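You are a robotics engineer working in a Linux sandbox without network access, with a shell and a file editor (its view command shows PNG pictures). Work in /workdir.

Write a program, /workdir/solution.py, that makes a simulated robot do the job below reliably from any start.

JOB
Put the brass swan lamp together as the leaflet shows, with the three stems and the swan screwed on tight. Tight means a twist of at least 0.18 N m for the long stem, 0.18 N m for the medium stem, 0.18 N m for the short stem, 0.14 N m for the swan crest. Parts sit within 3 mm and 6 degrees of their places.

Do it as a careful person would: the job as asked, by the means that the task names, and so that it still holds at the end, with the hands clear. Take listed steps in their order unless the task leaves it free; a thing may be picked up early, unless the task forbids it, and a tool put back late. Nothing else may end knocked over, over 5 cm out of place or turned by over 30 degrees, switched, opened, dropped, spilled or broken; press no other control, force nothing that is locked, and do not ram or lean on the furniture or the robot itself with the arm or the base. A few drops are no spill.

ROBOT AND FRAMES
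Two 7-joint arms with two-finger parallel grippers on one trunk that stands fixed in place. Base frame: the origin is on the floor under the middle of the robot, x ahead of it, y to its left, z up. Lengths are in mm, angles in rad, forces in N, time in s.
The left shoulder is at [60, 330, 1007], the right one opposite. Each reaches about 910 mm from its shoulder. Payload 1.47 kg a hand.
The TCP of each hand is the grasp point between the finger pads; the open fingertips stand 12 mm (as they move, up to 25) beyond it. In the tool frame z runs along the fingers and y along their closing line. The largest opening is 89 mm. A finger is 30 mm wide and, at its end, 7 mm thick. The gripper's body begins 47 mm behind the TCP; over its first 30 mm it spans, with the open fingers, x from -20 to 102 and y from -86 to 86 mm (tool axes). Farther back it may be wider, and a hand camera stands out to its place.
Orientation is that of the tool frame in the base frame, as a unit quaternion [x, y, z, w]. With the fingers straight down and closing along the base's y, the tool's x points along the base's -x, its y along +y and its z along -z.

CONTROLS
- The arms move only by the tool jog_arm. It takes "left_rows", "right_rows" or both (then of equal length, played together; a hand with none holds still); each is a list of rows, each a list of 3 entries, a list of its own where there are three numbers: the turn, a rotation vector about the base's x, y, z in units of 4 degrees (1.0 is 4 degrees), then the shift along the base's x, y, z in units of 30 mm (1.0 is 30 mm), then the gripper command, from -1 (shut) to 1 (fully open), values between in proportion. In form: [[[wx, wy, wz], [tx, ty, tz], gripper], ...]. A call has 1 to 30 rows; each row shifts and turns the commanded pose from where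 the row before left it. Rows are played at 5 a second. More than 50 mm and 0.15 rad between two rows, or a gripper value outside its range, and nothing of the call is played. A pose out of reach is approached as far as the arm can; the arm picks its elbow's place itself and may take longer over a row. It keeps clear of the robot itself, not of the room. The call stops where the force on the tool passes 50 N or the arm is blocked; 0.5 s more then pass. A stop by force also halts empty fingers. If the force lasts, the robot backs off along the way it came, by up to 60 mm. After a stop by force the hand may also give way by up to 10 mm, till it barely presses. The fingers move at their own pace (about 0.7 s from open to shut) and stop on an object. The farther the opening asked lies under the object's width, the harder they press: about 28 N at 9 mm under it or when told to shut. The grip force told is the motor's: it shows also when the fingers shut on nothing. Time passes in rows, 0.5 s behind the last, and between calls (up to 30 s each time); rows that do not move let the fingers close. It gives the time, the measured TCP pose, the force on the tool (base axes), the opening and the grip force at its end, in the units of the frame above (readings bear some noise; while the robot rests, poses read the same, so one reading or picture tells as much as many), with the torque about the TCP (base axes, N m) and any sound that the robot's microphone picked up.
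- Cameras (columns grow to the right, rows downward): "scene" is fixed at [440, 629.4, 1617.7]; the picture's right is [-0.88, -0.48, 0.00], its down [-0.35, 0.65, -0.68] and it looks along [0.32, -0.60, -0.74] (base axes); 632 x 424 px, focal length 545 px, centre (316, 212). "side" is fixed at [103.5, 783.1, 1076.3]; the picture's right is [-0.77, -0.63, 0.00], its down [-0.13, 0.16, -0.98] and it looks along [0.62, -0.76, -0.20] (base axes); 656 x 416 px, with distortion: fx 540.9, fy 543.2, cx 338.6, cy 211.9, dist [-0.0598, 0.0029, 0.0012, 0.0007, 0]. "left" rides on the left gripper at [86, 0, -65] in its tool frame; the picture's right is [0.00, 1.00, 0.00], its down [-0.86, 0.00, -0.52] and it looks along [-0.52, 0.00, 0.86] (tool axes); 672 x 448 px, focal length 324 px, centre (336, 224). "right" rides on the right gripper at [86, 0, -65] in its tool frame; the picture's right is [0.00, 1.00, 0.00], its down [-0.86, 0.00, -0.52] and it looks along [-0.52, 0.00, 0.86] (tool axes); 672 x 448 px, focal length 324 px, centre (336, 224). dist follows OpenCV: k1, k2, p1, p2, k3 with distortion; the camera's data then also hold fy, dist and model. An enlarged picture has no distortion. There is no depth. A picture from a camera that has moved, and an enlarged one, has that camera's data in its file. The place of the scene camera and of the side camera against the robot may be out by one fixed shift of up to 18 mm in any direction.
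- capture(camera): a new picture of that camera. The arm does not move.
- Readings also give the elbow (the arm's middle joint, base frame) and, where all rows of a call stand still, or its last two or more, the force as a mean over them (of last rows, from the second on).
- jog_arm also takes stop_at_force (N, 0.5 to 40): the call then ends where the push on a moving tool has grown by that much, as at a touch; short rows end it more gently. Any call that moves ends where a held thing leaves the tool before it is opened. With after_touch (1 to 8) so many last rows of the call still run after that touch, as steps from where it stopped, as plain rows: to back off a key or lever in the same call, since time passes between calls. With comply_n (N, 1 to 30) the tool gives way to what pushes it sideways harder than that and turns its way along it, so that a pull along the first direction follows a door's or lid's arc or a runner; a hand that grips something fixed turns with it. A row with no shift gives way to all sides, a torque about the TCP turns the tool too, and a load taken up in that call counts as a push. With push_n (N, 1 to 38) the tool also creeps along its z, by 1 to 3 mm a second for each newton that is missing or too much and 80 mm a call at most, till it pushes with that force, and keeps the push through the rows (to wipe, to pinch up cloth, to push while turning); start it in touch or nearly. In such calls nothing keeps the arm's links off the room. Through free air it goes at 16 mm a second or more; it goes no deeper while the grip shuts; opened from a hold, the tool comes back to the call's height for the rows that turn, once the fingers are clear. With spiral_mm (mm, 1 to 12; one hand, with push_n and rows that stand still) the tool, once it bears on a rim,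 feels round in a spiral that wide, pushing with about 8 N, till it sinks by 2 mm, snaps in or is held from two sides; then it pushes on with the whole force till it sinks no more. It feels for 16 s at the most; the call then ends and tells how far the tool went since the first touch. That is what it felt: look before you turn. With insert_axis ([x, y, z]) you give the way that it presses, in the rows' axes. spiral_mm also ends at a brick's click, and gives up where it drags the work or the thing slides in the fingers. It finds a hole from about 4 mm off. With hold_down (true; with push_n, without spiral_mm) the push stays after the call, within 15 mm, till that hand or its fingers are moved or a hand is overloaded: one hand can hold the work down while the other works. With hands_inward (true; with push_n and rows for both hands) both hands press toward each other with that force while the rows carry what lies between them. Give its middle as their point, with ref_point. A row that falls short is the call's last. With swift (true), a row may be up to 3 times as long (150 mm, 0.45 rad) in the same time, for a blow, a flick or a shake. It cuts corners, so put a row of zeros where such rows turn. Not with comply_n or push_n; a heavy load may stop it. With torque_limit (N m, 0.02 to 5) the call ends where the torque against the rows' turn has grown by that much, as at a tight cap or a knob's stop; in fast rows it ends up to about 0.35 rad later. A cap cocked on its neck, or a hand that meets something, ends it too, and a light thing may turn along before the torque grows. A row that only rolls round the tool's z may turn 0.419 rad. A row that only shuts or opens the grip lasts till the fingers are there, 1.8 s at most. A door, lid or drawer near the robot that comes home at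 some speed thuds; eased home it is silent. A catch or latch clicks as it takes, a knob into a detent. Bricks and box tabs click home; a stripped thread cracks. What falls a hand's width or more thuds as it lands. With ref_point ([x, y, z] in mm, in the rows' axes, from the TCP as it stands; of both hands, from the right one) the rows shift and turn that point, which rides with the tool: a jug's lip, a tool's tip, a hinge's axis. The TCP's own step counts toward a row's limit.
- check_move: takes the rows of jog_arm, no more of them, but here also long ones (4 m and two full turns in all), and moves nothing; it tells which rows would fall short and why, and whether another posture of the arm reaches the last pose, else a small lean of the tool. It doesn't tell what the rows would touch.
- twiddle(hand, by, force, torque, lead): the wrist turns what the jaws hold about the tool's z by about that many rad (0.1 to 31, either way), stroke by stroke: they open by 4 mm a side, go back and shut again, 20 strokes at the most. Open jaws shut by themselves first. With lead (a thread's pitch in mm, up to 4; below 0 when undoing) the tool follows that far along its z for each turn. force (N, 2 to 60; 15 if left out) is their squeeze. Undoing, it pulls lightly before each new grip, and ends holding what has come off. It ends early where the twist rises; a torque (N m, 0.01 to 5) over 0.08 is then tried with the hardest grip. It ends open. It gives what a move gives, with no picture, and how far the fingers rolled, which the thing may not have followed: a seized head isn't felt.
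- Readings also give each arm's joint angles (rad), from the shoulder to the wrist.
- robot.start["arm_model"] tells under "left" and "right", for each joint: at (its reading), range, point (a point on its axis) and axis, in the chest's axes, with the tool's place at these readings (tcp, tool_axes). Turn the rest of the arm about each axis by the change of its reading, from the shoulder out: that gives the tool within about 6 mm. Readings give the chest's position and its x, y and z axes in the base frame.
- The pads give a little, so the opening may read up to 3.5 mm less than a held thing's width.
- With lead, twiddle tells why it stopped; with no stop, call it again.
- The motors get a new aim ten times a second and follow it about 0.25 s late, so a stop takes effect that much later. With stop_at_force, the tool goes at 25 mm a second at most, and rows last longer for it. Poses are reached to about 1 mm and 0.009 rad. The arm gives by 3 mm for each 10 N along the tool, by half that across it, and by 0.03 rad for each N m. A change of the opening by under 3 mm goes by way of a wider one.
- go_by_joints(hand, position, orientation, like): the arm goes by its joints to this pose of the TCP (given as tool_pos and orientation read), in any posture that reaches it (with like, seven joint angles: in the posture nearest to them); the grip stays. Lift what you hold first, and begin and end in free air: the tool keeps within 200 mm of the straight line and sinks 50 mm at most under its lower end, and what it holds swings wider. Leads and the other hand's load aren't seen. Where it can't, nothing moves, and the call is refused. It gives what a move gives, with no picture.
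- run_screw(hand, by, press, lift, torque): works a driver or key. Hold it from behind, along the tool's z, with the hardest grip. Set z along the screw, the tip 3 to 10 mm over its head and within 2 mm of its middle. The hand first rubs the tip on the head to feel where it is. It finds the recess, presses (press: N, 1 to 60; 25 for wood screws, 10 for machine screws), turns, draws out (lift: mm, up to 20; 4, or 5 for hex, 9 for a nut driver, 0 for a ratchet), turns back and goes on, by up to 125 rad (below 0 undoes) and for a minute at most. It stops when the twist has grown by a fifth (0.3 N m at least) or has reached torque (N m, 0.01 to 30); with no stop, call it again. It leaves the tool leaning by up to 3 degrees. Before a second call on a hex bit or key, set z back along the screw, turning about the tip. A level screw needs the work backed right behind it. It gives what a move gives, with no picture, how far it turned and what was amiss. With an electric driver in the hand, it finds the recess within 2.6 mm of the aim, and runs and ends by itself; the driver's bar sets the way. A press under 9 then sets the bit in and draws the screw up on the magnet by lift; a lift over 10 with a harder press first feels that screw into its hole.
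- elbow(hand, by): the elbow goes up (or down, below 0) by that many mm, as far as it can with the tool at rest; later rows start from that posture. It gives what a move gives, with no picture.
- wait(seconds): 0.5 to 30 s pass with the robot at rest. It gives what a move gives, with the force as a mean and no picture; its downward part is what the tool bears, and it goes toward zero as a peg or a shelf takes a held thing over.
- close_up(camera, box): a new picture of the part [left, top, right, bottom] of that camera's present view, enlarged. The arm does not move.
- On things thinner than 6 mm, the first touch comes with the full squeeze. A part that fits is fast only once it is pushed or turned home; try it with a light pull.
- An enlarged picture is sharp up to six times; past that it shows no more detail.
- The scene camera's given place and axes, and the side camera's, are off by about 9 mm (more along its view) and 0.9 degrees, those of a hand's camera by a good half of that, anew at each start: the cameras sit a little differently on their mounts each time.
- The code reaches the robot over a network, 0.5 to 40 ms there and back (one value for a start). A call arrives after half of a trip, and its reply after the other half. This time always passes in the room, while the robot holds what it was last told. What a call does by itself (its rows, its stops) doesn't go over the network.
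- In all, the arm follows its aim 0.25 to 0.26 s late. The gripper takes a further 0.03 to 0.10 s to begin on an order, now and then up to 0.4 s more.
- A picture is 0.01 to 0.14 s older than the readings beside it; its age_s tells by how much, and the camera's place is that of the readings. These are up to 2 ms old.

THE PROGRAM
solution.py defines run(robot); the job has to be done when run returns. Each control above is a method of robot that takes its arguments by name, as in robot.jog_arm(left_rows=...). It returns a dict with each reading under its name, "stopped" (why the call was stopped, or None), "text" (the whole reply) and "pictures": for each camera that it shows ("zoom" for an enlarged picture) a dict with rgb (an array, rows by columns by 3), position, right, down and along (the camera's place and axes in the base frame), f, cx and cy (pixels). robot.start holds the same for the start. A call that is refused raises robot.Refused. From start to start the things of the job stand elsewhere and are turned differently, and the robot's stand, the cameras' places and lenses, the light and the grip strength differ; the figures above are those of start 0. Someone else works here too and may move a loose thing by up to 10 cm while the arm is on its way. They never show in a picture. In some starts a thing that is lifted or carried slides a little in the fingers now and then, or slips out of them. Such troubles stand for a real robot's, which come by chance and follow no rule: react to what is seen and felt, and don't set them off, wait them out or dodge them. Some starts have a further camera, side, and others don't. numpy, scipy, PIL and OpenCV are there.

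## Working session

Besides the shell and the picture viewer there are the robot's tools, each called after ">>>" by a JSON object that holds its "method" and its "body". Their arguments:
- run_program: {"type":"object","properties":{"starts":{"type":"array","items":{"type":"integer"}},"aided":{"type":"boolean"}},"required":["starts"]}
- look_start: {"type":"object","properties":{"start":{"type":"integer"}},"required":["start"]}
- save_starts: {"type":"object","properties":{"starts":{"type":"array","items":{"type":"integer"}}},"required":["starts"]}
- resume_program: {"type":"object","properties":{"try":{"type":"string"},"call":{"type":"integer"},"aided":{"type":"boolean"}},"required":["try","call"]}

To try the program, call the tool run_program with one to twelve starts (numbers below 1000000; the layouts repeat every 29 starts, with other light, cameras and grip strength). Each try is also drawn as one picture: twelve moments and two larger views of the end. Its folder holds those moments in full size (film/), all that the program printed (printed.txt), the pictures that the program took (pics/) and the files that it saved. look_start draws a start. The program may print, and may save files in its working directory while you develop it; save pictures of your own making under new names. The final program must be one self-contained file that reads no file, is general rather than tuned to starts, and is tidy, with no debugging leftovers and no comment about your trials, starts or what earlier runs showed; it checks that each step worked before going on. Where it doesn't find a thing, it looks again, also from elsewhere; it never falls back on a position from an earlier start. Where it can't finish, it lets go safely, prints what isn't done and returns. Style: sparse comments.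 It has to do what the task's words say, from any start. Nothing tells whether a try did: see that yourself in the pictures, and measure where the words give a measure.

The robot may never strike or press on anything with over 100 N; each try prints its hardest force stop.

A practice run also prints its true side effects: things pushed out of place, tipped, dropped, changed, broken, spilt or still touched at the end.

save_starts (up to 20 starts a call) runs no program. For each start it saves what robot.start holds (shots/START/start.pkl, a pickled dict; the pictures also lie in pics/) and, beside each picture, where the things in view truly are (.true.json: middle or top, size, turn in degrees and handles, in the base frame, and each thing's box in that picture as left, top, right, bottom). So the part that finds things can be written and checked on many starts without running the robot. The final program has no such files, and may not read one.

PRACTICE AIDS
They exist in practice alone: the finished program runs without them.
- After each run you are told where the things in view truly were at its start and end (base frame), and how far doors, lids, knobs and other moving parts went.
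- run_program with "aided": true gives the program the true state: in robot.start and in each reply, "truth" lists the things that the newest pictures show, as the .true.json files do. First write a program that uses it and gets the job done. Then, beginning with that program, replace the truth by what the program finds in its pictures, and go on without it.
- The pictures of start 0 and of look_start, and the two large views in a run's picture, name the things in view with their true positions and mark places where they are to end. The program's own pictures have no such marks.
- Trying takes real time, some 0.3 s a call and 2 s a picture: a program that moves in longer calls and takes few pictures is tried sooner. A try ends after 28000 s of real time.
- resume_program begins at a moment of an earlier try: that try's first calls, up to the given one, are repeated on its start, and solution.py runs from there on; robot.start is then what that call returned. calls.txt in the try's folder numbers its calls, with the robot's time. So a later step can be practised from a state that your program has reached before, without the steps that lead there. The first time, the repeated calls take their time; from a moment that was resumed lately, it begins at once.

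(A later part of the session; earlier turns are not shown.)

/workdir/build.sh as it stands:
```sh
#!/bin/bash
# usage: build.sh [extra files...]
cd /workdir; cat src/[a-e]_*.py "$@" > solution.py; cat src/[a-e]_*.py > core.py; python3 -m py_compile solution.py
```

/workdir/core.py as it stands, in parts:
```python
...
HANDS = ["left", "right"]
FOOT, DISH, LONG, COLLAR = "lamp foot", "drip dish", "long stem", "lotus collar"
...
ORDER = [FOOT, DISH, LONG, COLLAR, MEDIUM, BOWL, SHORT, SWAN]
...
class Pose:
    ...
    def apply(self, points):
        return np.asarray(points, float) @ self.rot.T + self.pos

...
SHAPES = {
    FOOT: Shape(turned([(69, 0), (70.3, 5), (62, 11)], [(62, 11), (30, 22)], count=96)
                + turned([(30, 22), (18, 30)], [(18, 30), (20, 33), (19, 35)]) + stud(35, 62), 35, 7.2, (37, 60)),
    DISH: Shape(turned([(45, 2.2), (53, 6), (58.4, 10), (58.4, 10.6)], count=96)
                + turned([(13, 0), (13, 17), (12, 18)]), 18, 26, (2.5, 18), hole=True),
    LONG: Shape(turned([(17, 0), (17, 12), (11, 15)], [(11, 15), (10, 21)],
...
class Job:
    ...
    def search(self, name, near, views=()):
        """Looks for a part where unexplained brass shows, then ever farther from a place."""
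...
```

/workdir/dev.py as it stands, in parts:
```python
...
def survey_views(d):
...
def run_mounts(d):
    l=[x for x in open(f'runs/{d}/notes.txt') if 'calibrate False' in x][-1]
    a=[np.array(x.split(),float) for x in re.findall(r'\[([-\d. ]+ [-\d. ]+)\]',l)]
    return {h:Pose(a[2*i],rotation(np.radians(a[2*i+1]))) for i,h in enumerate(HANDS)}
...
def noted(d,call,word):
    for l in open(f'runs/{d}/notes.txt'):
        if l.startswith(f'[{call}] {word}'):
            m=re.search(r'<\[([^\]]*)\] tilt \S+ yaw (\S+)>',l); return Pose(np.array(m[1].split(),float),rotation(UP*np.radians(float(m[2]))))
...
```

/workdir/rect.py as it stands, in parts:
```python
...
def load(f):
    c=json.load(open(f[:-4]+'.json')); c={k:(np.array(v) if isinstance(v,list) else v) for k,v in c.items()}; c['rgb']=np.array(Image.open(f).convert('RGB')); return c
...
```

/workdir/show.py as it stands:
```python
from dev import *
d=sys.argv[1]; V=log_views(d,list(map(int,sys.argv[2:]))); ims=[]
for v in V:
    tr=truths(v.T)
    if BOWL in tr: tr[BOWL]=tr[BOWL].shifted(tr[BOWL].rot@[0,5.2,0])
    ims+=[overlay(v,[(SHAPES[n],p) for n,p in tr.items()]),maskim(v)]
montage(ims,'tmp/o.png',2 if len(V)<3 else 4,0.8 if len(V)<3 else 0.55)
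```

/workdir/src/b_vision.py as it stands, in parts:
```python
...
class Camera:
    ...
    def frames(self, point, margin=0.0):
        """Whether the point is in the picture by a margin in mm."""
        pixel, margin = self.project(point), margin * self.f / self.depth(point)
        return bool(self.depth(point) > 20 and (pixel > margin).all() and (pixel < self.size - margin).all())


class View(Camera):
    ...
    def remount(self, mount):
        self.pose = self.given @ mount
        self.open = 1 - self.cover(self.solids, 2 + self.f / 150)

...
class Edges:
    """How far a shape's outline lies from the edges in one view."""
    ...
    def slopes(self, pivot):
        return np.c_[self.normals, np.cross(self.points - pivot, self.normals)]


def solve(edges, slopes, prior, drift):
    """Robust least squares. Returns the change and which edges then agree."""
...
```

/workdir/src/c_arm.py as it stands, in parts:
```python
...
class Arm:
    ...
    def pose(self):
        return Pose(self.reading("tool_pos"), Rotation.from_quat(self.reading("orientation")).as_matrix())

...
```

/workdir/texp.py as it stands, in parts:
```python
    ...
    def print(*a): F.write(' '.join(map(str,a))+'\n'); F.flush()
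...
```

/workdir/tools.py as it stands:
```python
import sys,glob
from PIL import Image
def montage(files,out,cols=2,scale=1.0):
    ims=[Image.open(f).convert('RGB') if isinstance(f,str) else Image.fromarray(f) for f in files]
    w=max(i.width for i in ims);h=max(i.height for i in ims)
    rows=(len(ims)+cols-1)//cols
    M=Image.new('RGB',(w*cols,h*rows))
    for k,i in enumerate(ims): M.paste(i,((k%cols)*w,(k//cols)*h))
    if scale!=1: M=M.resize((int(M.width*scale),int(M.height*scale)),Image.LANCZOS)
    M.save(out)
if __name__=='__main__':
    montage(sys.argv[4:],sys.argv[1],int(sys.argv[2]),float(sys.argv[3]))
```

```bash
cd /workdir; cat > nt.sh <<'E'
#!/bin/bash
# nt.sh RUN from to [regex]
awk -F'[][]' -v a=$2 -v b=$3 '$2>=a && $2<=b' runs/$1/notes.txt | grep -E "${4:-.}" | grep -v "\] twist" | sed -E 's/ +/ /g; s/\[ /[/g; s/ \]/]/g; s/(\.[0-9])0\b/\1/g' | cut -c1-220
E
chmod +x nt.sh; ./nt.sh 019_start22 42 200; echo; ./nt.sh 019_start14 300 480 "touch|spiral|press|inhand|TROUBLE" | head -22
```

```text
[43] calibrate True (drip dish, lotus collar, short stem, medium stem, lamp foot, oil bowl, swan crest, long stem) 0.78 (([-2.57 0.96 -9.54], [0.35 -0.11 0.26]), ([2.97 -1.84 -3.17], [-0.21 0.21 0.21]))
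[43] calibrate False (short stem, lamp foot, swan crest, medium stem, drip dish, lotus collar, oil bowl, long stem) 0.78 (([-2.59 0.98 -9.56], [0.35 -0.11 0.26]), ([2.96 -1.85 -3.16], [-0.21 0.21 0.21]))
[43] board [662.33 -81.22 760.79] [151.9 421.92] ([590. -340. 760.79], [590. -250. 760.79], [594. 88. 760.79], [729.53 97.74 760.79], [595.66 189.28 760.79], [725.84 -271.86 760.79])
[43] seen lamp foot <[683.92 -70.4 760.79] tilt 0.0 yaw -2> ERR [-0.08 0.6 2.79] tilt 0 yaw -145.0
[43] seen drip dish <[729.53 97.74 760.79] tilt 0.0 yaw -4> ERR [-0.47 -0.26 2.79] tilt 0 yaw -91.0
[43] seen long stem <[824.18 123.95 760.79] tilt 0.0 yaw 11> ERR [0.18 -0.05 2.79] tilt 0 yaw 132.0
[43] seen lotus collar <[595.66 189.28 760.79] tilt 0.0 yaw -0> ERR [0.66 0.28 2.79] tilt 0 yaw -91.0
[43] seen medium stem <[523.32 4.44 760.79] tilt 0.0 yaw -9> ERR [0.32 0.44 2.79] tilt 0 yaw 74.0
[43] seen oil bowl <[725.84 -271.86 760.79] tilt 0.0 yaw 53> ERR [9.01 -2.96 2.79] tilt 0 yaw -91.0
[43] seen short stem <[593.71 -200.32 760.79] tilt 0.0 yaw 8> ERR [-0.29 0.68 3.29] tilt 0 yaw -129.0
[43] seen swan crest <[559.79 -430.84 760.79] tilt 0.0 yaw -42> ERR [1.31 -1.31 2.56] tilt 0 yaw -42.0
[49] locate lamp foot <[684.07 -70.49 760.86] tilt 0.1 yaw -3> 1.0 2 ERR [0.09 0.56 2.86] tilt 0 yaw -145.0
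[49] located lamp foot <[684.05 -70.51 760.81] tilt 0.0 yaw -3> ERR [0.05 0.49 2.81] tilt 0 yaw -145.0
[49] site [684.05 -70.51 760.81] [565.27 -97.17 760.79] 48.85 (661.72, 556.43)
[50] grasp lamp foot right (-2.8, [0. -0.]) 3.09 [-0. -0. 65.28] 31.2 place (-2.8, [0. -0.]) 3.06
[54] lampcheck [-0.03 0.71 -0.] 0.99
[56] lampcheck [0.19 0.72 -0.] 1.0
[57] gripped 7.5 (-1.4, -3.6, 0.4) [0.75 0.5 -0.19]
[59] slid [-115.8 -25.1 0.3] [-118.78 -26.66 -0.] (5.7, 1.1, 0.4) 7.5 None
[69] locate lamp foot <[569.37 -94.8 760.49] tilt 0.1 yaw -3> 0.99 2 ERR [0.39 0.17 2.49] tilt 0 yaw -136.0
[69] located lamp foot <[569.34 -94.78 760.75] tilt 0.0 yaw -4> ERR [0.34 0.21 2.75] tilt 0 yaw -136.0
[69] site [569.34 -94.78 760.75] [569.34 -94.78 760.75] 22.17 (663.3, 561.12)
[78] locate drip dish <[731.94 99.19 762.17] tilt 0.4 yaw -2> 0.73 2 ERR [1.88 1.18 4.17] tilt 0 yaw -91.0
[78] located drip dish <[731.92 99.09 760.85] tilt 0.0 yaw -1> ERR [1.92 1.09 2.85] tilt 0 yaw -91.0
[79] grasp drip dish left (2.73, [0.12 -0.05]) 3.06 [-1.33 0. 31.02] 50 place (2.49, [0.1 -0.08]) 3.18
[84] confirm drip dish <[730.24 98.94 760.85] tilt 0.0 yaw -1> 1.0 [-1.68 -0.15 -0.] ERR [0.24 0.94 2.85] tilt 0 yaw -91.0
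[86] confirm drip dish <[730.16 98.77 760.85] tilt 0.0 yaw -1> 0.98 [-0.07 -0.16 0.] ERR [0.17 0.77 2.85] tilt 0 yaw -91.0
[87] gripped 24.0 (-1.2, -0.3, -0.3) [0.16 0.43 1.42]
[89] inhand drip dish <[730.67 101.72 784.73] tilt 0.5 yaw -1> 0.99 [-0.17 -2.18 -0.02] [-0.02 -0.25 -0.46] 24.0 ERR [-0.26 0.69 2.73] tilt 0 yaw -91.0
[93] inhand drip dish <[569.09 -94.67 835.65] tilt 0.4 yaw -16> 0.99 [-0.03 -0.87 0.59] [0.24 0.19 0.9] 24.0 ERR [0.06 0.28 1.65] tilt 0 yaw -105.0
[94] lampcheck [0.79 0.11 0.] 1.0
[99] touch drip dish <[569.28 -94.32 795.05] tilt 0.3 yaw -15> True [0.06 0.3 -0.7] (-0.2, -0.1, -2.3) ERR [-0.69 0.64 2.05] tilt 0 yaw -104.0
[110] lamp lamp foot <[569.13 -94.36 760.75] tilt 0.0 yaw 0> 0.62 right 2 [-0.21 0.42 -0.] ERR [0.13 0.64 2.75] tilt 0 yaw -136.0
[110] seated drip dish <[569.67 -94.14 794.68] tilt 0.1 yaw -15> 0.99 [0.54 0.23 -1.07] ERR [-0.35 0.85 1.68] tilt 0 yaw -104.0
[120] locate long stem <[824.21 124.66 757.67] tilt 0.2 yaw 5> 0.63 2 ERR [0.34 0.57 -0.33] tilt 0 yaw 132.0
[120] located long stem <[824.21 124.66 757.67] tilt 0.2 yaw 5> ERR [0.34 0.57 -0.33] tilt 0 yaw 132.0
[121] grasp long stem left (2.83, [0.37 -0.12]) 3.09 [-26.42 0. 73.98] 54 place (2.49, [0.31 -0.24]) 3.19
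[127] confirm long stem <[822.74 124.94 757.67] tilt 0.2 yaw 5> 0.9 [-1.47 0.28 0.] ERR [-1.15 0.86 -0.33] tilt 0 yaw 132.0
[129] confirm long stem <[822. 125.54 757.67] tilt 0.2 yaw 4> 0.84 [-0.74 0.6 0.] ERR [-1.87 1.45 -0.33] tilt 0 yaw 132.0
[130] gripped 29.5 (0.8, -0.8, 0.8) [-0.21 0.16 -0.15]
[132] inhand long stem <[821.96 125.72 781.14] tilt 0.8 yaw 7> 0.77 [-0.51 0.17 1.01] [-0.11 0.44 -1.89] 29.5 ERR [-1.88 1.39 -1.87] tilt 1 yaw 132.0
[136] inhand long stem <[569.48 -94.34 836.89] tilt 0.1 yaw -15> 1.0 [0.17 -0.79 -0.09] [-0.01 0.17 -0.23] 29.5 ERR [-1.47 1.72 -1.11] tilt 0 yaw 110.0
[137] lampcheck [0.43 0.17 0.] 0.99
[140] touch long stem <[569.61 -94.65 818.48] tilt 0.2 yaw -15> True [0.46 0.03 -0.27] (0.5, -0.4, -3.4) ERR [-2.4 1.54 -1.52] tilt 0 yaw 110.0
[150] lamp lamp foot <[569.22 -94.35 760.75] tilt 0.0 yaw 0> 0.38 right 2 [0.09 0.01 -0.] ERR [0.22 0.65 2.75] tilt 0 yaw -136.0
[162] lamp lamp foot <[569.23 -94.16 760.75] tilt 0.0 yaw 0> 0.44 right 2 [-1.9 2.2 -0.] ERR [0.23 0.84 2.75] tilt 0 yaw -136.0
[174] lamp lamp foot <[569.12 -94.3 760.75] tilt 0.0 yaw 0> 0.33 right 2 [-0.01 0.06 -0.] ERR [0.12 0.7 2.75] tilt 0 yaw -136.0
[180] TROUBLE the lamp cannot be made out
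[186] lamp lamp foot <[568.95 -93.9 760.75] tilt 0.0 yaw 0> 0.4 right 2 [-2.18 2.46 -0.] ERR [-0.05 1.1 2.75] tilt 0 yaw -136.0
[198] lamp lamp foot <[568.97 -93.4 760.75] tilt 0.0 yaw 0> 0.33 right 2 [-0.16 0.96 -0.] ERR [-0.03 1.6 2.75] tilt 0 yaw -136.0

[332] inhand oil bowl <[603.03 -66.11 781.96] tilt 0.2 yaw 55> 1.0 [-0.79 -0.84 1.54] [-0.06 -0.08 -0.] 25.6 ERR [9.3 -3.11 -1.05] tilt 0 yaw -89.0
[336] inhand oil bowl <[492.55 112.54 998.6] tilt 0.2 yaw 90> 0.98 [0.31 0.67 -0.34] [-0.25 0.02 -0.01] 25.6 ERR [9.71 2.56 -1.39] tilt 0 yaw -54.0
[344] touch oil bowl <[491.78 112.79 974.4] tilt 0.2 yaw 90> True [-0.14 0.27 21.11] (-1.6, -0.8, -2.6) ERR [8.96 2.84 -0.59] tilt 0 yaw -54.0
[345] press False [0.16 0.07 -1.49] (-2.0, 0.3, 0.9)
[353] TROUBLE the oil bowl did not go onto the stud
[354] inhand oil bowl <[453.12 152.51 1003.56] tilt 20.8 yaw -177> 0.99 [-0.63 0.63 0.13] [0.09 -0.22 0.07] 25.6 ERR [-1.61 8.25 -4.46] tilt 21 yaw 37.0
[358] inhand oil bowl <[492.67 112.33 997.58] tilt 0.4 yaw 75> 0.99 [0.37 0.45 0.08] [0.02 0.05 0.22] 25.6 ERR [9.73 -0.11 -1.45] tilt 1 yaw -69.0
[366] touch oil bowl <[491.79 112.71 957.69] tilt 0.3 yaw 75> True [0.23 -0.02 4.39] (-0.6, 0.2, -2.9) ERR [9.83 0.41 -1.32] tilt 0 yaw -69.0
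[367] press False [0.53 -0.32 -1.51] (-1.6, -1.6, 2.6)
[375] TROUBLE the oil bowl did not go onto the stud
[376] inhand oil bowl <[450.83 153.1 1002.46] tilt 20.4 yaw -179> 0.92 [-0.45 0.97 -0.24] [-0.02 0.02 1.32] 25.6 ERR [-0.67 8.84 -3.49] tilt 20 yaw 36.0
[380] inhand oil bowl <[492.71 112.68 998.79] tilt 0.3 yaw 75> 1.0 [-0.02 0.38 0.31] [0.04 0.03 0.17] 25.6 ERR [9.69 -0.7 -1.19] tilt 1 yaw -69.0
[387] touch oil bowl <[491.37 113.09 979.11] tilt 0.4 yaw 75> True [0.08 -0.03 25.81] (-0.1, 0.2, -3.1) ERR [9.45 -0.28 -1.92] tilt 2 yaw -70.0
[388] press False [-0.52 0.17 -1.89] (0.3, -0.9, 3.1)
[396] TROUBLE the oil bowl did not go onto the stud
[397] inhand oil bowl <[450.65 153.58 1001.82] tilt 20.0 yaw 168> 0.94 [0.81 0.37 1.55] [0.08 -0.13 12.83] 23.9 ERR [1.33 9.18 -3.77] tilt 20 yaw 24.0
[401] inhand oil bowl <[491.66 112.04 999.7] tilt 0.2 yaw 75> 0.99 [0.35 0.69 -1.84] [-0.06 0.25 0.05] 23.9 ERR [9.64 -0.31 -1.28] tilt 0 yaw -69.0
[406] touch oil bowl <[491.63 112.99 952.3] tilt 0.1 yaw 75> True [0.09 0.14 -0.99] (0.3, -0.4, -1.6) ERR [9.64 -0.3 -0.69] tilt 0 yaw -68.0
[438] inhand short stem <[359.61 -88.06 777.43] tilt 93.7 yaw 33> 0.97 [0.23 -0.63 0.11] [-0.09 0.05 2.05] 21.8 ERR [1.27 0.17 -0.94] tilt 95 yaw 87.0
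[443] inhand short stem <[491.92 113.52 998.81] tilt 0.7 yaw -0> 0.93 [-1.62 -0.16 0.1] [-0.05 0.21 0.13] 21.8 ERR [2.14 0.4 -0.69] tilt 2 yaw -120.0
[449] touch short stem <[490.98 113.51 983.19] tilt 0.3 yaw 0> True [-1.16 0.36 3.03] (0.6, 0.3, 1.1) ERR [2.11 0.52 -1.31] tilt 1 yaw -120.0
[450] spiral it sank and bears again, or is held from [1.34 -0.54 -1.47] (0.8, -0.6, 1.2)
```

View /workdir/runs/019_start22/film.png

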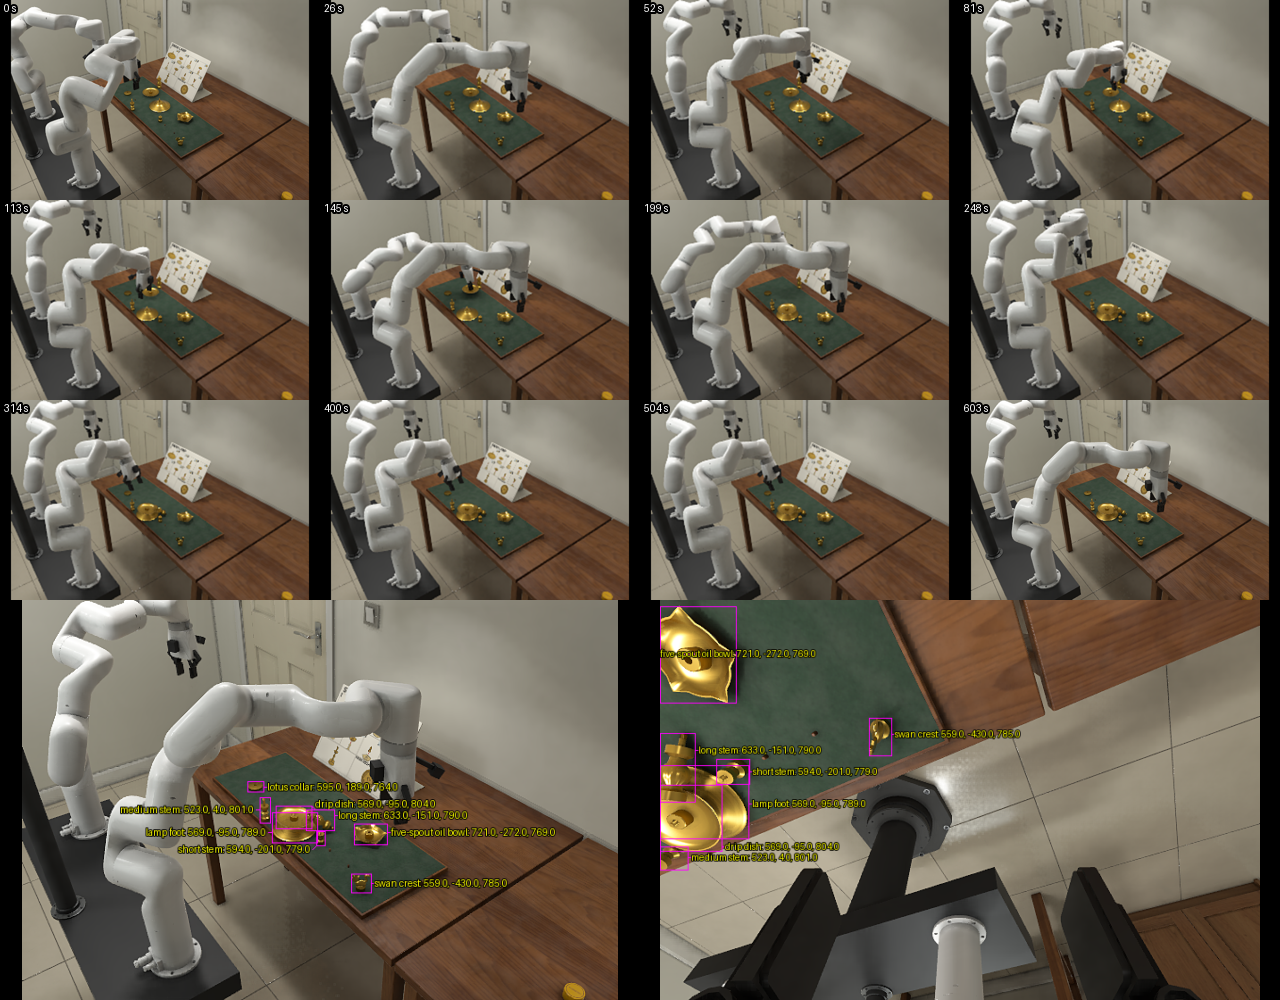

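```bash
cd /workdir; cat > tmp/cal.py <<'E'
from dev import *
def alltruth(L,n=60):
    T={}
    for c,k,r in L[:n]:
        for t in r.get('truth',[]): T.setdefault(t['name'],t)
    return T
for d in sys.argv[1:]:
    V=survey_views(d); st,L=pickle.load(open(f'runs/{d}/log.pkl','rb'))
    M=run_mounts(d)
    for v in V: v.remount(M[v.hand])
    call=int(re.search(r'\[(\d+)\] seen',open(f'runs/{d}/notes.txt').read())[1])
    P={n:noted(d,call,'seen '+n) for n in ORDER}; P={n:p for n,p in P.items() if p}
    ages=[list(r['pictures'].values())[0].get('age_s') for c,k,r in L if r['pictures']][:20]
    print(d,'level',P[FOOT].pos[2],'chest',st['chest position'])
    for v,age in zip(V,ages):
        E=[Edges(v,SHAPES[n],p,3) for n,p in P.items() if v.frames(p.apply(SHAPES[n].middle))]
        S=[-e.slopes(v.pose.pos) for e in E]
        ch,ag=solve(E,S,np.diag(1/np.array([3,3,3,.01,.01,.01])**2),np.zeros(6))
        way=np.concatenate([e.way for e in E])
        print(' ',v.hand[0],v.pose.pos.round(),len(E),'mad',np.median(np.abs(way)).round(2),'cam shift',ch[:3],np.degrees(ch[3:]),'agree',ag.mean().round(2),age)
E
./py tmp/cal.py 019_start22; grep -h -E "seen lamp foot" runs/01[569]*/notes.txt | sed -E 's/.*ERR//'; grep -h "calibrate False" runs/01[569]*/notes.txt | sed -E 's/.*[a-z]\) //'
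```

```text
019_start22 level 760.79 chest [-0.1, 0.0, 1007.0]
 [-0.81 -0.06  0.36] tilt 0 yaw 38.0
 [-0.09 -0.23  0.92] tilt 0 yaw -90.0
 [-1.2  -0.17  0.78] tilt 0 yaw -99.0
 [-0.2  -0.64  1.3 ] tilt 0 yaw -117.0
 [0.65 0.85 0.23] tilt 0 yaw -19.0
 [ 0.82 -0.22  0.24] tilt 0 yaw 33.0
 [-0.08  0.6   2.79] tilt 0 yaw -145.0
 [-0.45  0.45  0.25] tilt 0 yaw -64.0
 [ 0.85 -1.19  0.16] tilt 0 yaw 28.0
0.85 (([-1.69  0.2  -8.25], [-0.09  0.21 -0.43]), ([ 2.34 -6.18 -1.25], [0.27 1.19 0.07]))
0.88 (([ 4.75 -5.68 -6.05], [-0.13 -0.37  0.51]), ([ 4.96 -1.13  7.75], [0.25 0.15 0.12]))
0.70 (([ 4.09  0.65 -6.65], [ 0.13  0.13 -0.05]), ([-0.58  6.7  -0.25], [ 0.72 -0.47  0.1 ]))
0.87 (([2.83 0.27 4.38], [-0.24 -0.1   0.58]), ([ 4.63 -4.88  2.29], [ 0.31  0.29 -0.13]))
0.84 (([-1.11 -0.08 -2.68], [-0.56  0.38  0.2 ]), ([ 3.53  0.09 -1.01], [-0.33 -0.3  -0.05]))
0.86 (([  2.45   0.17 -11.5 ], [ 0.03 -0.4  -0.03]), ([ 3.72  2.86 -6.3 ], [ 0.34 -0.14 -0.18]))
0.78 (([-2.59  0.98 -9.56], [ 0.35 -0.11  0.26]), ([ 2.96 -1.85 -3.16], [-0.21  0.21  0.21]))
0.90 (([-3.01  3.78  1.75], [ 0.1   0.44 -0.31]), ([-8.68  2.83 -2.89], [-0.36 -0.14 -0.74]))
0.90 (([-3.5   3.67  7.75], [ 0.06 -0.39 -0.32]), ([ 1.4   0.06 -1.13], [-0.16 -0.02  0.22]))Traceback (most recent call last):
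  File "/workdir/tmp/cal.py", line 18, in <module>
    ch,ag=solve(E,S,np.diag(1/np.array([3,3,3,.01,.01,.01])**2),np.zeros(6))
          ~~~~~^^^^^^^^^^^^^^^^^^^^^^^^^^^^^^^^^^^^^^^^^^^^^^^^^^^^^^^^^^^^^
  File "/workdir/core.py", line 352, in solve
    slopes, reach = np.vstack(slopes), edges[0].reach
                    ~~~~~~~~~^^^^^^^^
    return _nx.concatenate(arrs, 0, dtype=dtype, casting=casting)
           ~~~~~~~~~~~~~~~^^^^^^^^^^^^^^^^^^^^^^^^^^^^^^^^^^^^^^^
ValueError: need at least one array to concatenate
```

```bash
cd /workdir; sed -i 's/^        S=\[-e.slopes/        if not E: print("  none"); continue\n&/' tmp/cal.py; ./py tmp/cal.py 019_start22 019_start8; ./py show.py 019_start22 75 78 117 120
```

```text
019_start22 level 760.79 chest [-0.1, 0.0, 1007.0]
  none
  l [ 541.  185. 1046.] 2 mad 1.03 cam shift [-0.61  0.8  -2.65] [-0.01 -0.15  0.16] agree 0.69 0.104
  l [ 563.   42. 1122.] 3 mad 0.62 cam shift [-0.59 -0.13 -0.97] [ 0.05 -0.06 -0.04] agree 0.76 0.1
  l [ 449.  -47. 1109.] 5 mad 0.53 cam shift [-0.52  0.27 -0.02] [-0.06 -0.02 -0.08] agree 0.83 0.104
  l [ 563. -130. 1125.] 5 mad 0.65 cam shift [ 0.51  0.93 -0.36] [-0.01 -0.03 -0.01] agree 0.83 0.107
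  l [ 711.  203. 1123.] 4 mad 0.47 cam shift [ 0.65 -0.17  0.08] [-0.04  0.01 -0.02] agree 0.89 0.086
  l [ 539.  157. 1064.] 4 mad 0.56 cam shift [ 0.04  0.1  -0.78] [0.02 0.01 0.05] agree 0.81 0.089
  l [ 567.  299. 1123.] 8 mad 0.57 cam shift [-0.25 -0.76 -0.4 ] [ 0.07 -0.08  0.  ] agree 0.7 0.095
  l [ 558.  472. 1124.] 7 mad 0.86 cam shift [-0.06  1.86  1.39] [-0.15  0.03 -0.1 ] agree 0.76 0.091
  l [ 627.  614. 1124.] 7 mad 0.65 cam shift [-1.61 -0.78  0.22] [ 0.09 -0.24  0.02] agree 0.76 0.084
  r [ 563. -290. 1117.] 2 mad 0.53 cam shift [ 0.24 -0.11 -0.42] [0.07 0.14 0.12] agree 0.87 0.096
  r [ 544. -185. 1039.] 3 mad 0.31 cam shift [0.17 0.3  1.28] [ 0.01  0.09 -0.08] agree 0.99 0.083
  r [ 562.  -40. 1117.] 4 mad 0.4 cam shift [-0.09 -0.33 -0.59] [0.05 0.01 0.  ] agree 0.94 0.109
  r [ 451.   46. 1102.] 7 mad 0.38 cam shift [ 0.5   1.01 -0.29] [-0.1   0.02 -0.03] agree 0.9 0.112
  r [ 562.  131. 1117.] 7 mad 1.16 cam shift [ 0.79  1.04 -2.31] [-0.42  0.25 -0.16] agree 0.78 0.102
  r [ 709. -205. 1116.] 5 mad 0.44 cam shift [-0.04 -1.44 -0.02] [ 0.13  0.06 -0.04] agree 0.95 0.104
  r [ 537. -156. 1056.] 5 mad 0.6 cam shift [-0.88  1.26  0.71] [-0.27 -0.26  0.1 ] agree 0.98 0.107
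  r [ 567. -296. 1116.] 7 mad 0.34 cam shift [-0.83 -0.12 -0.53] [ 0.06 -0.1  -0.05] agree 0.9 0.103
  r [ 557. -469. 1118.] 8 mad 0.41 cam shift [-0.33 -0.03 -0.92] [ 0.05 -0.07 -0.03] agree 0.81 0.1
  r [ 625. -613. 1116.] 8 mad 0.51 cam shift [-1.21 -0.18 -0.64] [ 0.01 -0.15 -0.04] agree 0.91 0.096
019_start8 level 758.25 chest [0.1, -0.0, 1006.9]
  l [ 562.  298. 1114.] 1 mad 0.45 cam shift [ 0.31  0.2  -1.39] [ 0.02 -0.03 -0.02] agree 0.8 0.046
  l [ 546.  194. 1038.] 2 mad 0.61 cam shift [ 0.56  0.92 -0.8 ] [ 0.16  0.11 -0.3 ] agree 0.89 0.037
  l [ 563.   50. 1115.] 4 mad 0.24 cam shift [-0.48  0.62 -0.12] [-0.07 -0.05 -0.03] agree 0.97 0.047
  l [ 452.  -42. 1102.] 6 mad 0.27 cam shift [0.46 0.6  0.28] [-0.05  0.06 -0.05] agree 0.95 0.023
  l [ 563. -122. 1117.] 7 mad 0.39 cam shift [ 0.04 -1.25 -0.54] [ 0.16 -0.    0.01] agree 0.94 0.015
  l [ 702.  204. 1113.] 4 mad 0.36 cam shift [-0.6   0.49 -0.19] [-0.09 -0.11  0.06] agree 0.94 0.043
  l [ 537.  149. 1054.] 4 mad 0.18 cam shift [-0.15 -0.06 -0.32] [-0.04 -0.05 -0.  ] agree 0.98 0.021
  l [ 567.  293. 1115.] 7 mad 0.36 cam shift [ 0.28  0.37 -0.15] [-0.09  0.02 -0.01] agree 0.88 0.02
  l [ 557.  463. 1115.] 8 mad 0.33 cam shift [-0.84 -0.81 -0.09] [ 0.09 -0.11  0.11] agree 0.91 0.019
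  l [ 620.  606. 1116.] 8 mad 0.37 cam shift [0.04 0.3  0.74] [0.02 0.06 0.03] agree 0.92 0.034
  none
  r [ 531. -188. 1037.] 2 mad 0.54 cam shift [0.11 0.09 1.5 ] [ 0.04  0.07 -0.13] agree 0.92 0.041
  r [ 552.  -45. 1117.] 4 mad 0.39 cam shift [-0.09  0.64  0.23] [-0.08  0.04 -0.06] agree 0.93 0.033
  r [ 441.   35. 1101.] 5 mad 0.27 cam shift [-0.39  0.    0.26] [ 0.04 -0.04 -0.02] agree 0.94 0.048
  r [ 550.  125. 1122.] 6 mad 0.34 cam shift [-0.44 -0.41  0.35] [ 0.11 -0.03 -0.01] agree 0.94 0.03
  r [ 705. -191. 1118.] 3 mad 0.31 cam shift [0.68 0.26 0.79] [-0.03 -0.05  0.15] agree 0.94 0.048
  r [ 550. -154. 1057.] 6 mad 0.27 cam shift [-0.22 -0.06 -0.33] [-0.02 -0.08  0.03] agree 0.92 0.042
  r [ 578. -293. 1120.] 8 mad 0.57 cam shift [0.56 0.18 0.22] [-0.01  0.09  0.13] agree 0.86 0.034
  r [ 570. -465. 1115.] 7 mad 0.46 cam shift [ 0.55 -0.61  0.68] [0.06 0.1  0.11] agree 0.95 0.049
  r [ 630. -606. 1121.] 7 mad 0.59 cam shift [-0.13 -0.9   1.48] [-0.08 -0.13  0.06] agree 0.9 0.031
```

View /workdir/tmp/o.png

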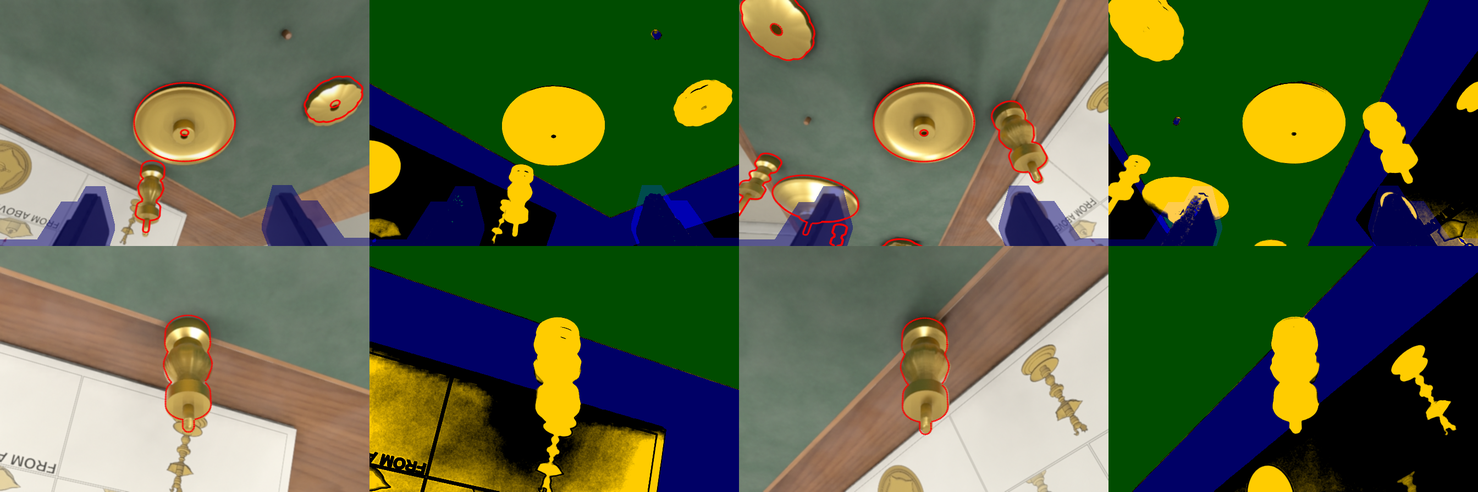

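```bash
cd /workdir; cat > solution.py <<'E'
import numpy as np, pickle, cv2
def run(robot):
    Z=[0,0,0]; F=open('o.txt','w')
    def shift(a,b):
        g=lambda p: np.float32(p['rgb'][:250,:,1]); return np.round(cv2.phaseCorrelate(g(a),g(b),cv2.createHanningWindow((672,250),cv2.CV_32F))[0],2)
    for d,w in (([0,-1.3,0],0),([0,1.3,0],0),([0,0,-0.7],1.7),([0,0,0.7],-1.7)):
        r=robot.jog_arm(left_rows=[[[0,0,w],d,-0.9]]*4)
        a=robot.capture(camera='left'); robot.wait(seconds=0.5); b=robot.capture(camera='left'); robot.wait(seconds=2); c=robot.capture(camera='left')
        P=[x['pictures']['left'] for x in (a,b,c)]
        print(r['left_tool_pos'],[x['left_tool_pos'] for x in (a,b,c)],[np.round(p['position'],1).tolist() for p in P],shift(P[0],P[1]),shift(P[1],P[2]),file=F,flush=True)
E
```

```text
(no output)
```

>>> {"method": "resume_program", "body": {"try": "019_start22", "call": 9}}

```text
start 22: the program crashed; ended at 27 s after 6 calls; force stops 0; side effects: none; picture: runs/020_start22/film.png
truly, at the start (base frame, mm): lamp foot middle [684.0, -71.0, 789.0], turned -145.0 degrees; drip dish middle [730.0, 98.0, 767.0], turned -91.0 degrees; lotus collar middle [595.0, 189.0, 764.0], turned -91.0 degrees; five-spout oil bowl middle [721.0, -272.0, 769.0], turned -91.0 degrees; long stem middle [824.0, 124.0, 806.0], turned 132.0 degrees; medium stem middle [523.0, 4.0, 801.0], turned 74.0 degrees; short stem middle [594.0, -201.0, 779.0], turned -129.0 degrees; swan crest middle [559.0, -430.0, 785.0], turned -42.0 degrees; green felt board middle [663.0, -81.0, 753.0], turned -91.0 degrees
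truly, at the end (base frame, mm): lamp foot middle [684.0, -71.0, 789.0], turned -145.0 degrees; drip dish middle [730.0, 98.0, 767.0], turned -91.0 degrees; lotus collar middle [595.0, 189.0, 764.0], turned -91.0 degrees; five-spout oil bowl middle [721.0, -272.0, 769.0], turned -91.0 degrees; long stem middle [824.0, 124.0, 806.0], turned 132.0 degrees; medium stem middle [523.0, 4.0, 801.0], turned 74.0 degrees; short stem middle [594.0, -201.0, 779.0], turned -129.0 degrees; swan crest middle [559.0, -430.0, 785.0], turned -42.0 degrees; green felt board middle [663.0, -81.0, 753.0], turned -91.0 degrees
Traceback (most recent call last):
  File "solution.py", line 10, in run
    print(r['left_tool_pos'],[x['left_tool_pos'] for x in (a,b,c)],[np.round(p['position'],1).tolist() for p in P],shift(P[0],P[1]),shift(P[1],P[2]),file=F,flush=True)
                              ~^^^^^^^^^^^^^^^^^
KeyError: 'left_tool_pos'
```

```bash
cd /workdir; cat runs/020*/o.txt; ./build.sh t_log.py
```

```text
(no output)
```

```bash
cd /workdir; cat > solution.py <<'E'
import numpy as np, pickle, cv2
def run(robot):
    Z=[0,0,0]; F=open('o.txt','w')
    def shift(a,b):
        g=lambda p: np.float32(p['rgb'][:250,:,1]); return np.round(cv2.phaseCorrelate(g(a),g(b),cv2.createHanningWindow((672,250),cv2.CV_32F))[0],2)
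    for d,w in (([0,-1.3,0],0),([0,1.3,0],0),([0,0,-0.7],1.7),([0,0,0.7],-1.7)):
        r=robot.jog_arm(left_rows=[[[0,0,w],d,-0.9]]*4)
        a=robot.capture(camera='left'); w1=robot.wait(seconds=0.5); b=robot.capture(camera='left'); w2=robot.wait(seconds=2); c=robot.capture(camera='left')
        P=[x['pictures']['left'] for x in (a,b,c)]
        print([x['left_tool_pos'] for x in (r,w1,w2)],[np.round(p['position'],1).tolist() for p in P],shift(P[0],P[1]),shift(P[1],P[2]),file=F,flush=True)
E
```

```text
(no output)
```

>>> {"method": "resume_program", "body": {"try": "019_start22", "call": 9}}

```text
start 22: the program ran to its end; ended at 43 s after 24 calls; force stops 0; side effects: none; picture: runs/021_start22/film.png
truly, at the start (base frame, mm): lamp foot middle [684.0, -71.0, 789.0], turned -145.0 degrees; drip dish middle [730.0, 98.0, 767.0], turned -91.0 degrees; lotus collar middle [595.0, 189.0, 764.0], turned -91.0 degrees; five-spout oil bowl middle [721.0, -272.0, 769.0], turned -91.0 degrees; long stem middle [824.0, 124.0, 806.0], turned 132.0 degrees; medium stem middle [523.0, 4.0, 801.0], turned 74.0 degrees; short stem middle [594.0, -201.0, 779.0], turned -129.0 degrees; swan crest middle [559.0, -430.0, 785.0], turned -42.0 degrees; green felt board middle [663.0, -81.0, 753.0], turned -91.0 degrees
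truly, at the end (base frame, mm): lamp foot middle [684.0, -71.0, 789.0], turned -145.0 degrees; drip dish middle [730.0, 98.0, 767.0], turned -91.0 degrees; lotus collar middle [595.0, 189.0, 764.0], turned -91.0 degrees; five-spout oil bowl middle [721.0, -272.0, 769.0], turned -91.0 degrees; long stem middle [824.0, 124.0, 806.0], turned 132.0 degrees; medium stem middle [523.0, 4.0, 801.0], turned 74.0 degrees; short stem middle [594.0, -201.0, 779.0], turned -129.0 degrees; swan crest middle [559.0, -430.0, 785.0], turned -42.0 degrees; green felt board middle [663.0, -81.0, 753.0], turned -91.0 degrees
```

```bash
cd /workdir; cat runs/021*/o.txt; ./build.sh t_log.py
```

```text
[[499.4, -115.6, 1051.5], [499.3, -115.7, 1051.5], [499.3, -115.7, 1051.5]] [[448.9, -196.2, 1102.1], [448.7, -196.3, 1102.0], [448.7, -196.3, 1102.0]] [0.43 0.04] [0.54 0.04]
[[500.6, 40.1, 1050.6], [500.6, 40.1, 1050.7], [500.6, 40.1, 1050.7]] [[449.9, -40.1, 1100.9], [450.1, -40.2, 1101.0], [450.1, -40.2, 1101.0]] [-1.05 -0.12] [0.41 0.03]
[[500.2, 38.1, 966.4], [500.2, 38.1, 966.3], [500.2, 38.1, 966.3]] [[492.0, -56.5, 1017.0], [492.0, -56.5, 1016.9], [492.0, -56.5, 1016.9]] [0.02 0.57] [0.51 0.01]
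[[500.2, 38.2, 1050.8], [500.3, 38.2, 1050.6], [500.3, 38.2, 1050.7]] [[449.0, -42.0, 1101.1], [449.3, -42.1, 1100.9], [449.3, -42.1, 1101.0]] [0.57 0.  ] [ 0.51 -0.04]
```

```bash
cd /workdir; ./py - <<'E'
from dev import *
for d in ('016_start1','016_start3','019_start22','019_start8','019_start14'):
    st,L=pickle.load(open(f'runs/{d}/log.pkl','rb'))
    for h in HANDS:
        m=[int(cv2.GaussianBlur(np.float32(cv2.imdecode(p['rgb'],1)),(0,0),0.6)[...,0].max()) for c,k,r in L if k.get('camera')==h for p in r['pictures'].values()]
        print(d,h,st['pictures'][h]['rgb'][...,0].max(),*m[:26])
E
```

```text
016_start1 left 255 255 255 255 255 255 255 255 255 255 255 255 255 255 255 255 255 255 255 255 255 255 254 255 255 255 255
016_start1 right 255 226 254 237 242 255 252 235 254 253 252 242 246 243 253 228 250 240 249 254 236 235 249 240 247 233 246
016_start3 left 255 229 245 254 255 254 254 254 236 255 254 255 235 248 240 255 251 249 244 252 255 233 251 251 248 245 253
016_start3 right 255 252 252 255 255 255 255 254 242 254 243 250 255 255 235 243 253 249 253 242 240 255 254 245 254 251 255
019_start22 left 255 255 255 255 255 255 255 254 255 255 255 246 255 255 254 255 255 255 255 255 252 214 201 255 255
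019_start22 right 255 255 255 255 255 255 255 255 255 255 255 255 255 255 255 255 255 255 255 255 255 255 255 255 255 255 255
019_start8 left 255 255 255 253 242 254 249 255 254 255 254 255 255 255 255 255 250 255 254 255 255 248 255 255 243 254 255
019_start8 right 255 206 254 253 254 255 255 255 254 254 252 254 254 254 254 252 252 255 252 254 252 249 255 255 251 253 254
019_start14 left 255 255 255 255 255 255 255 254 255 255 255 255 255 255 255 255 255 255 255 255 255 255 255 255 255 255 255
019_start14 right 255 235 250 254 255 254 245 255 255 254 254 255 254 255 255 255 255 255 255 250 255 255 255 254 252 255 255
```

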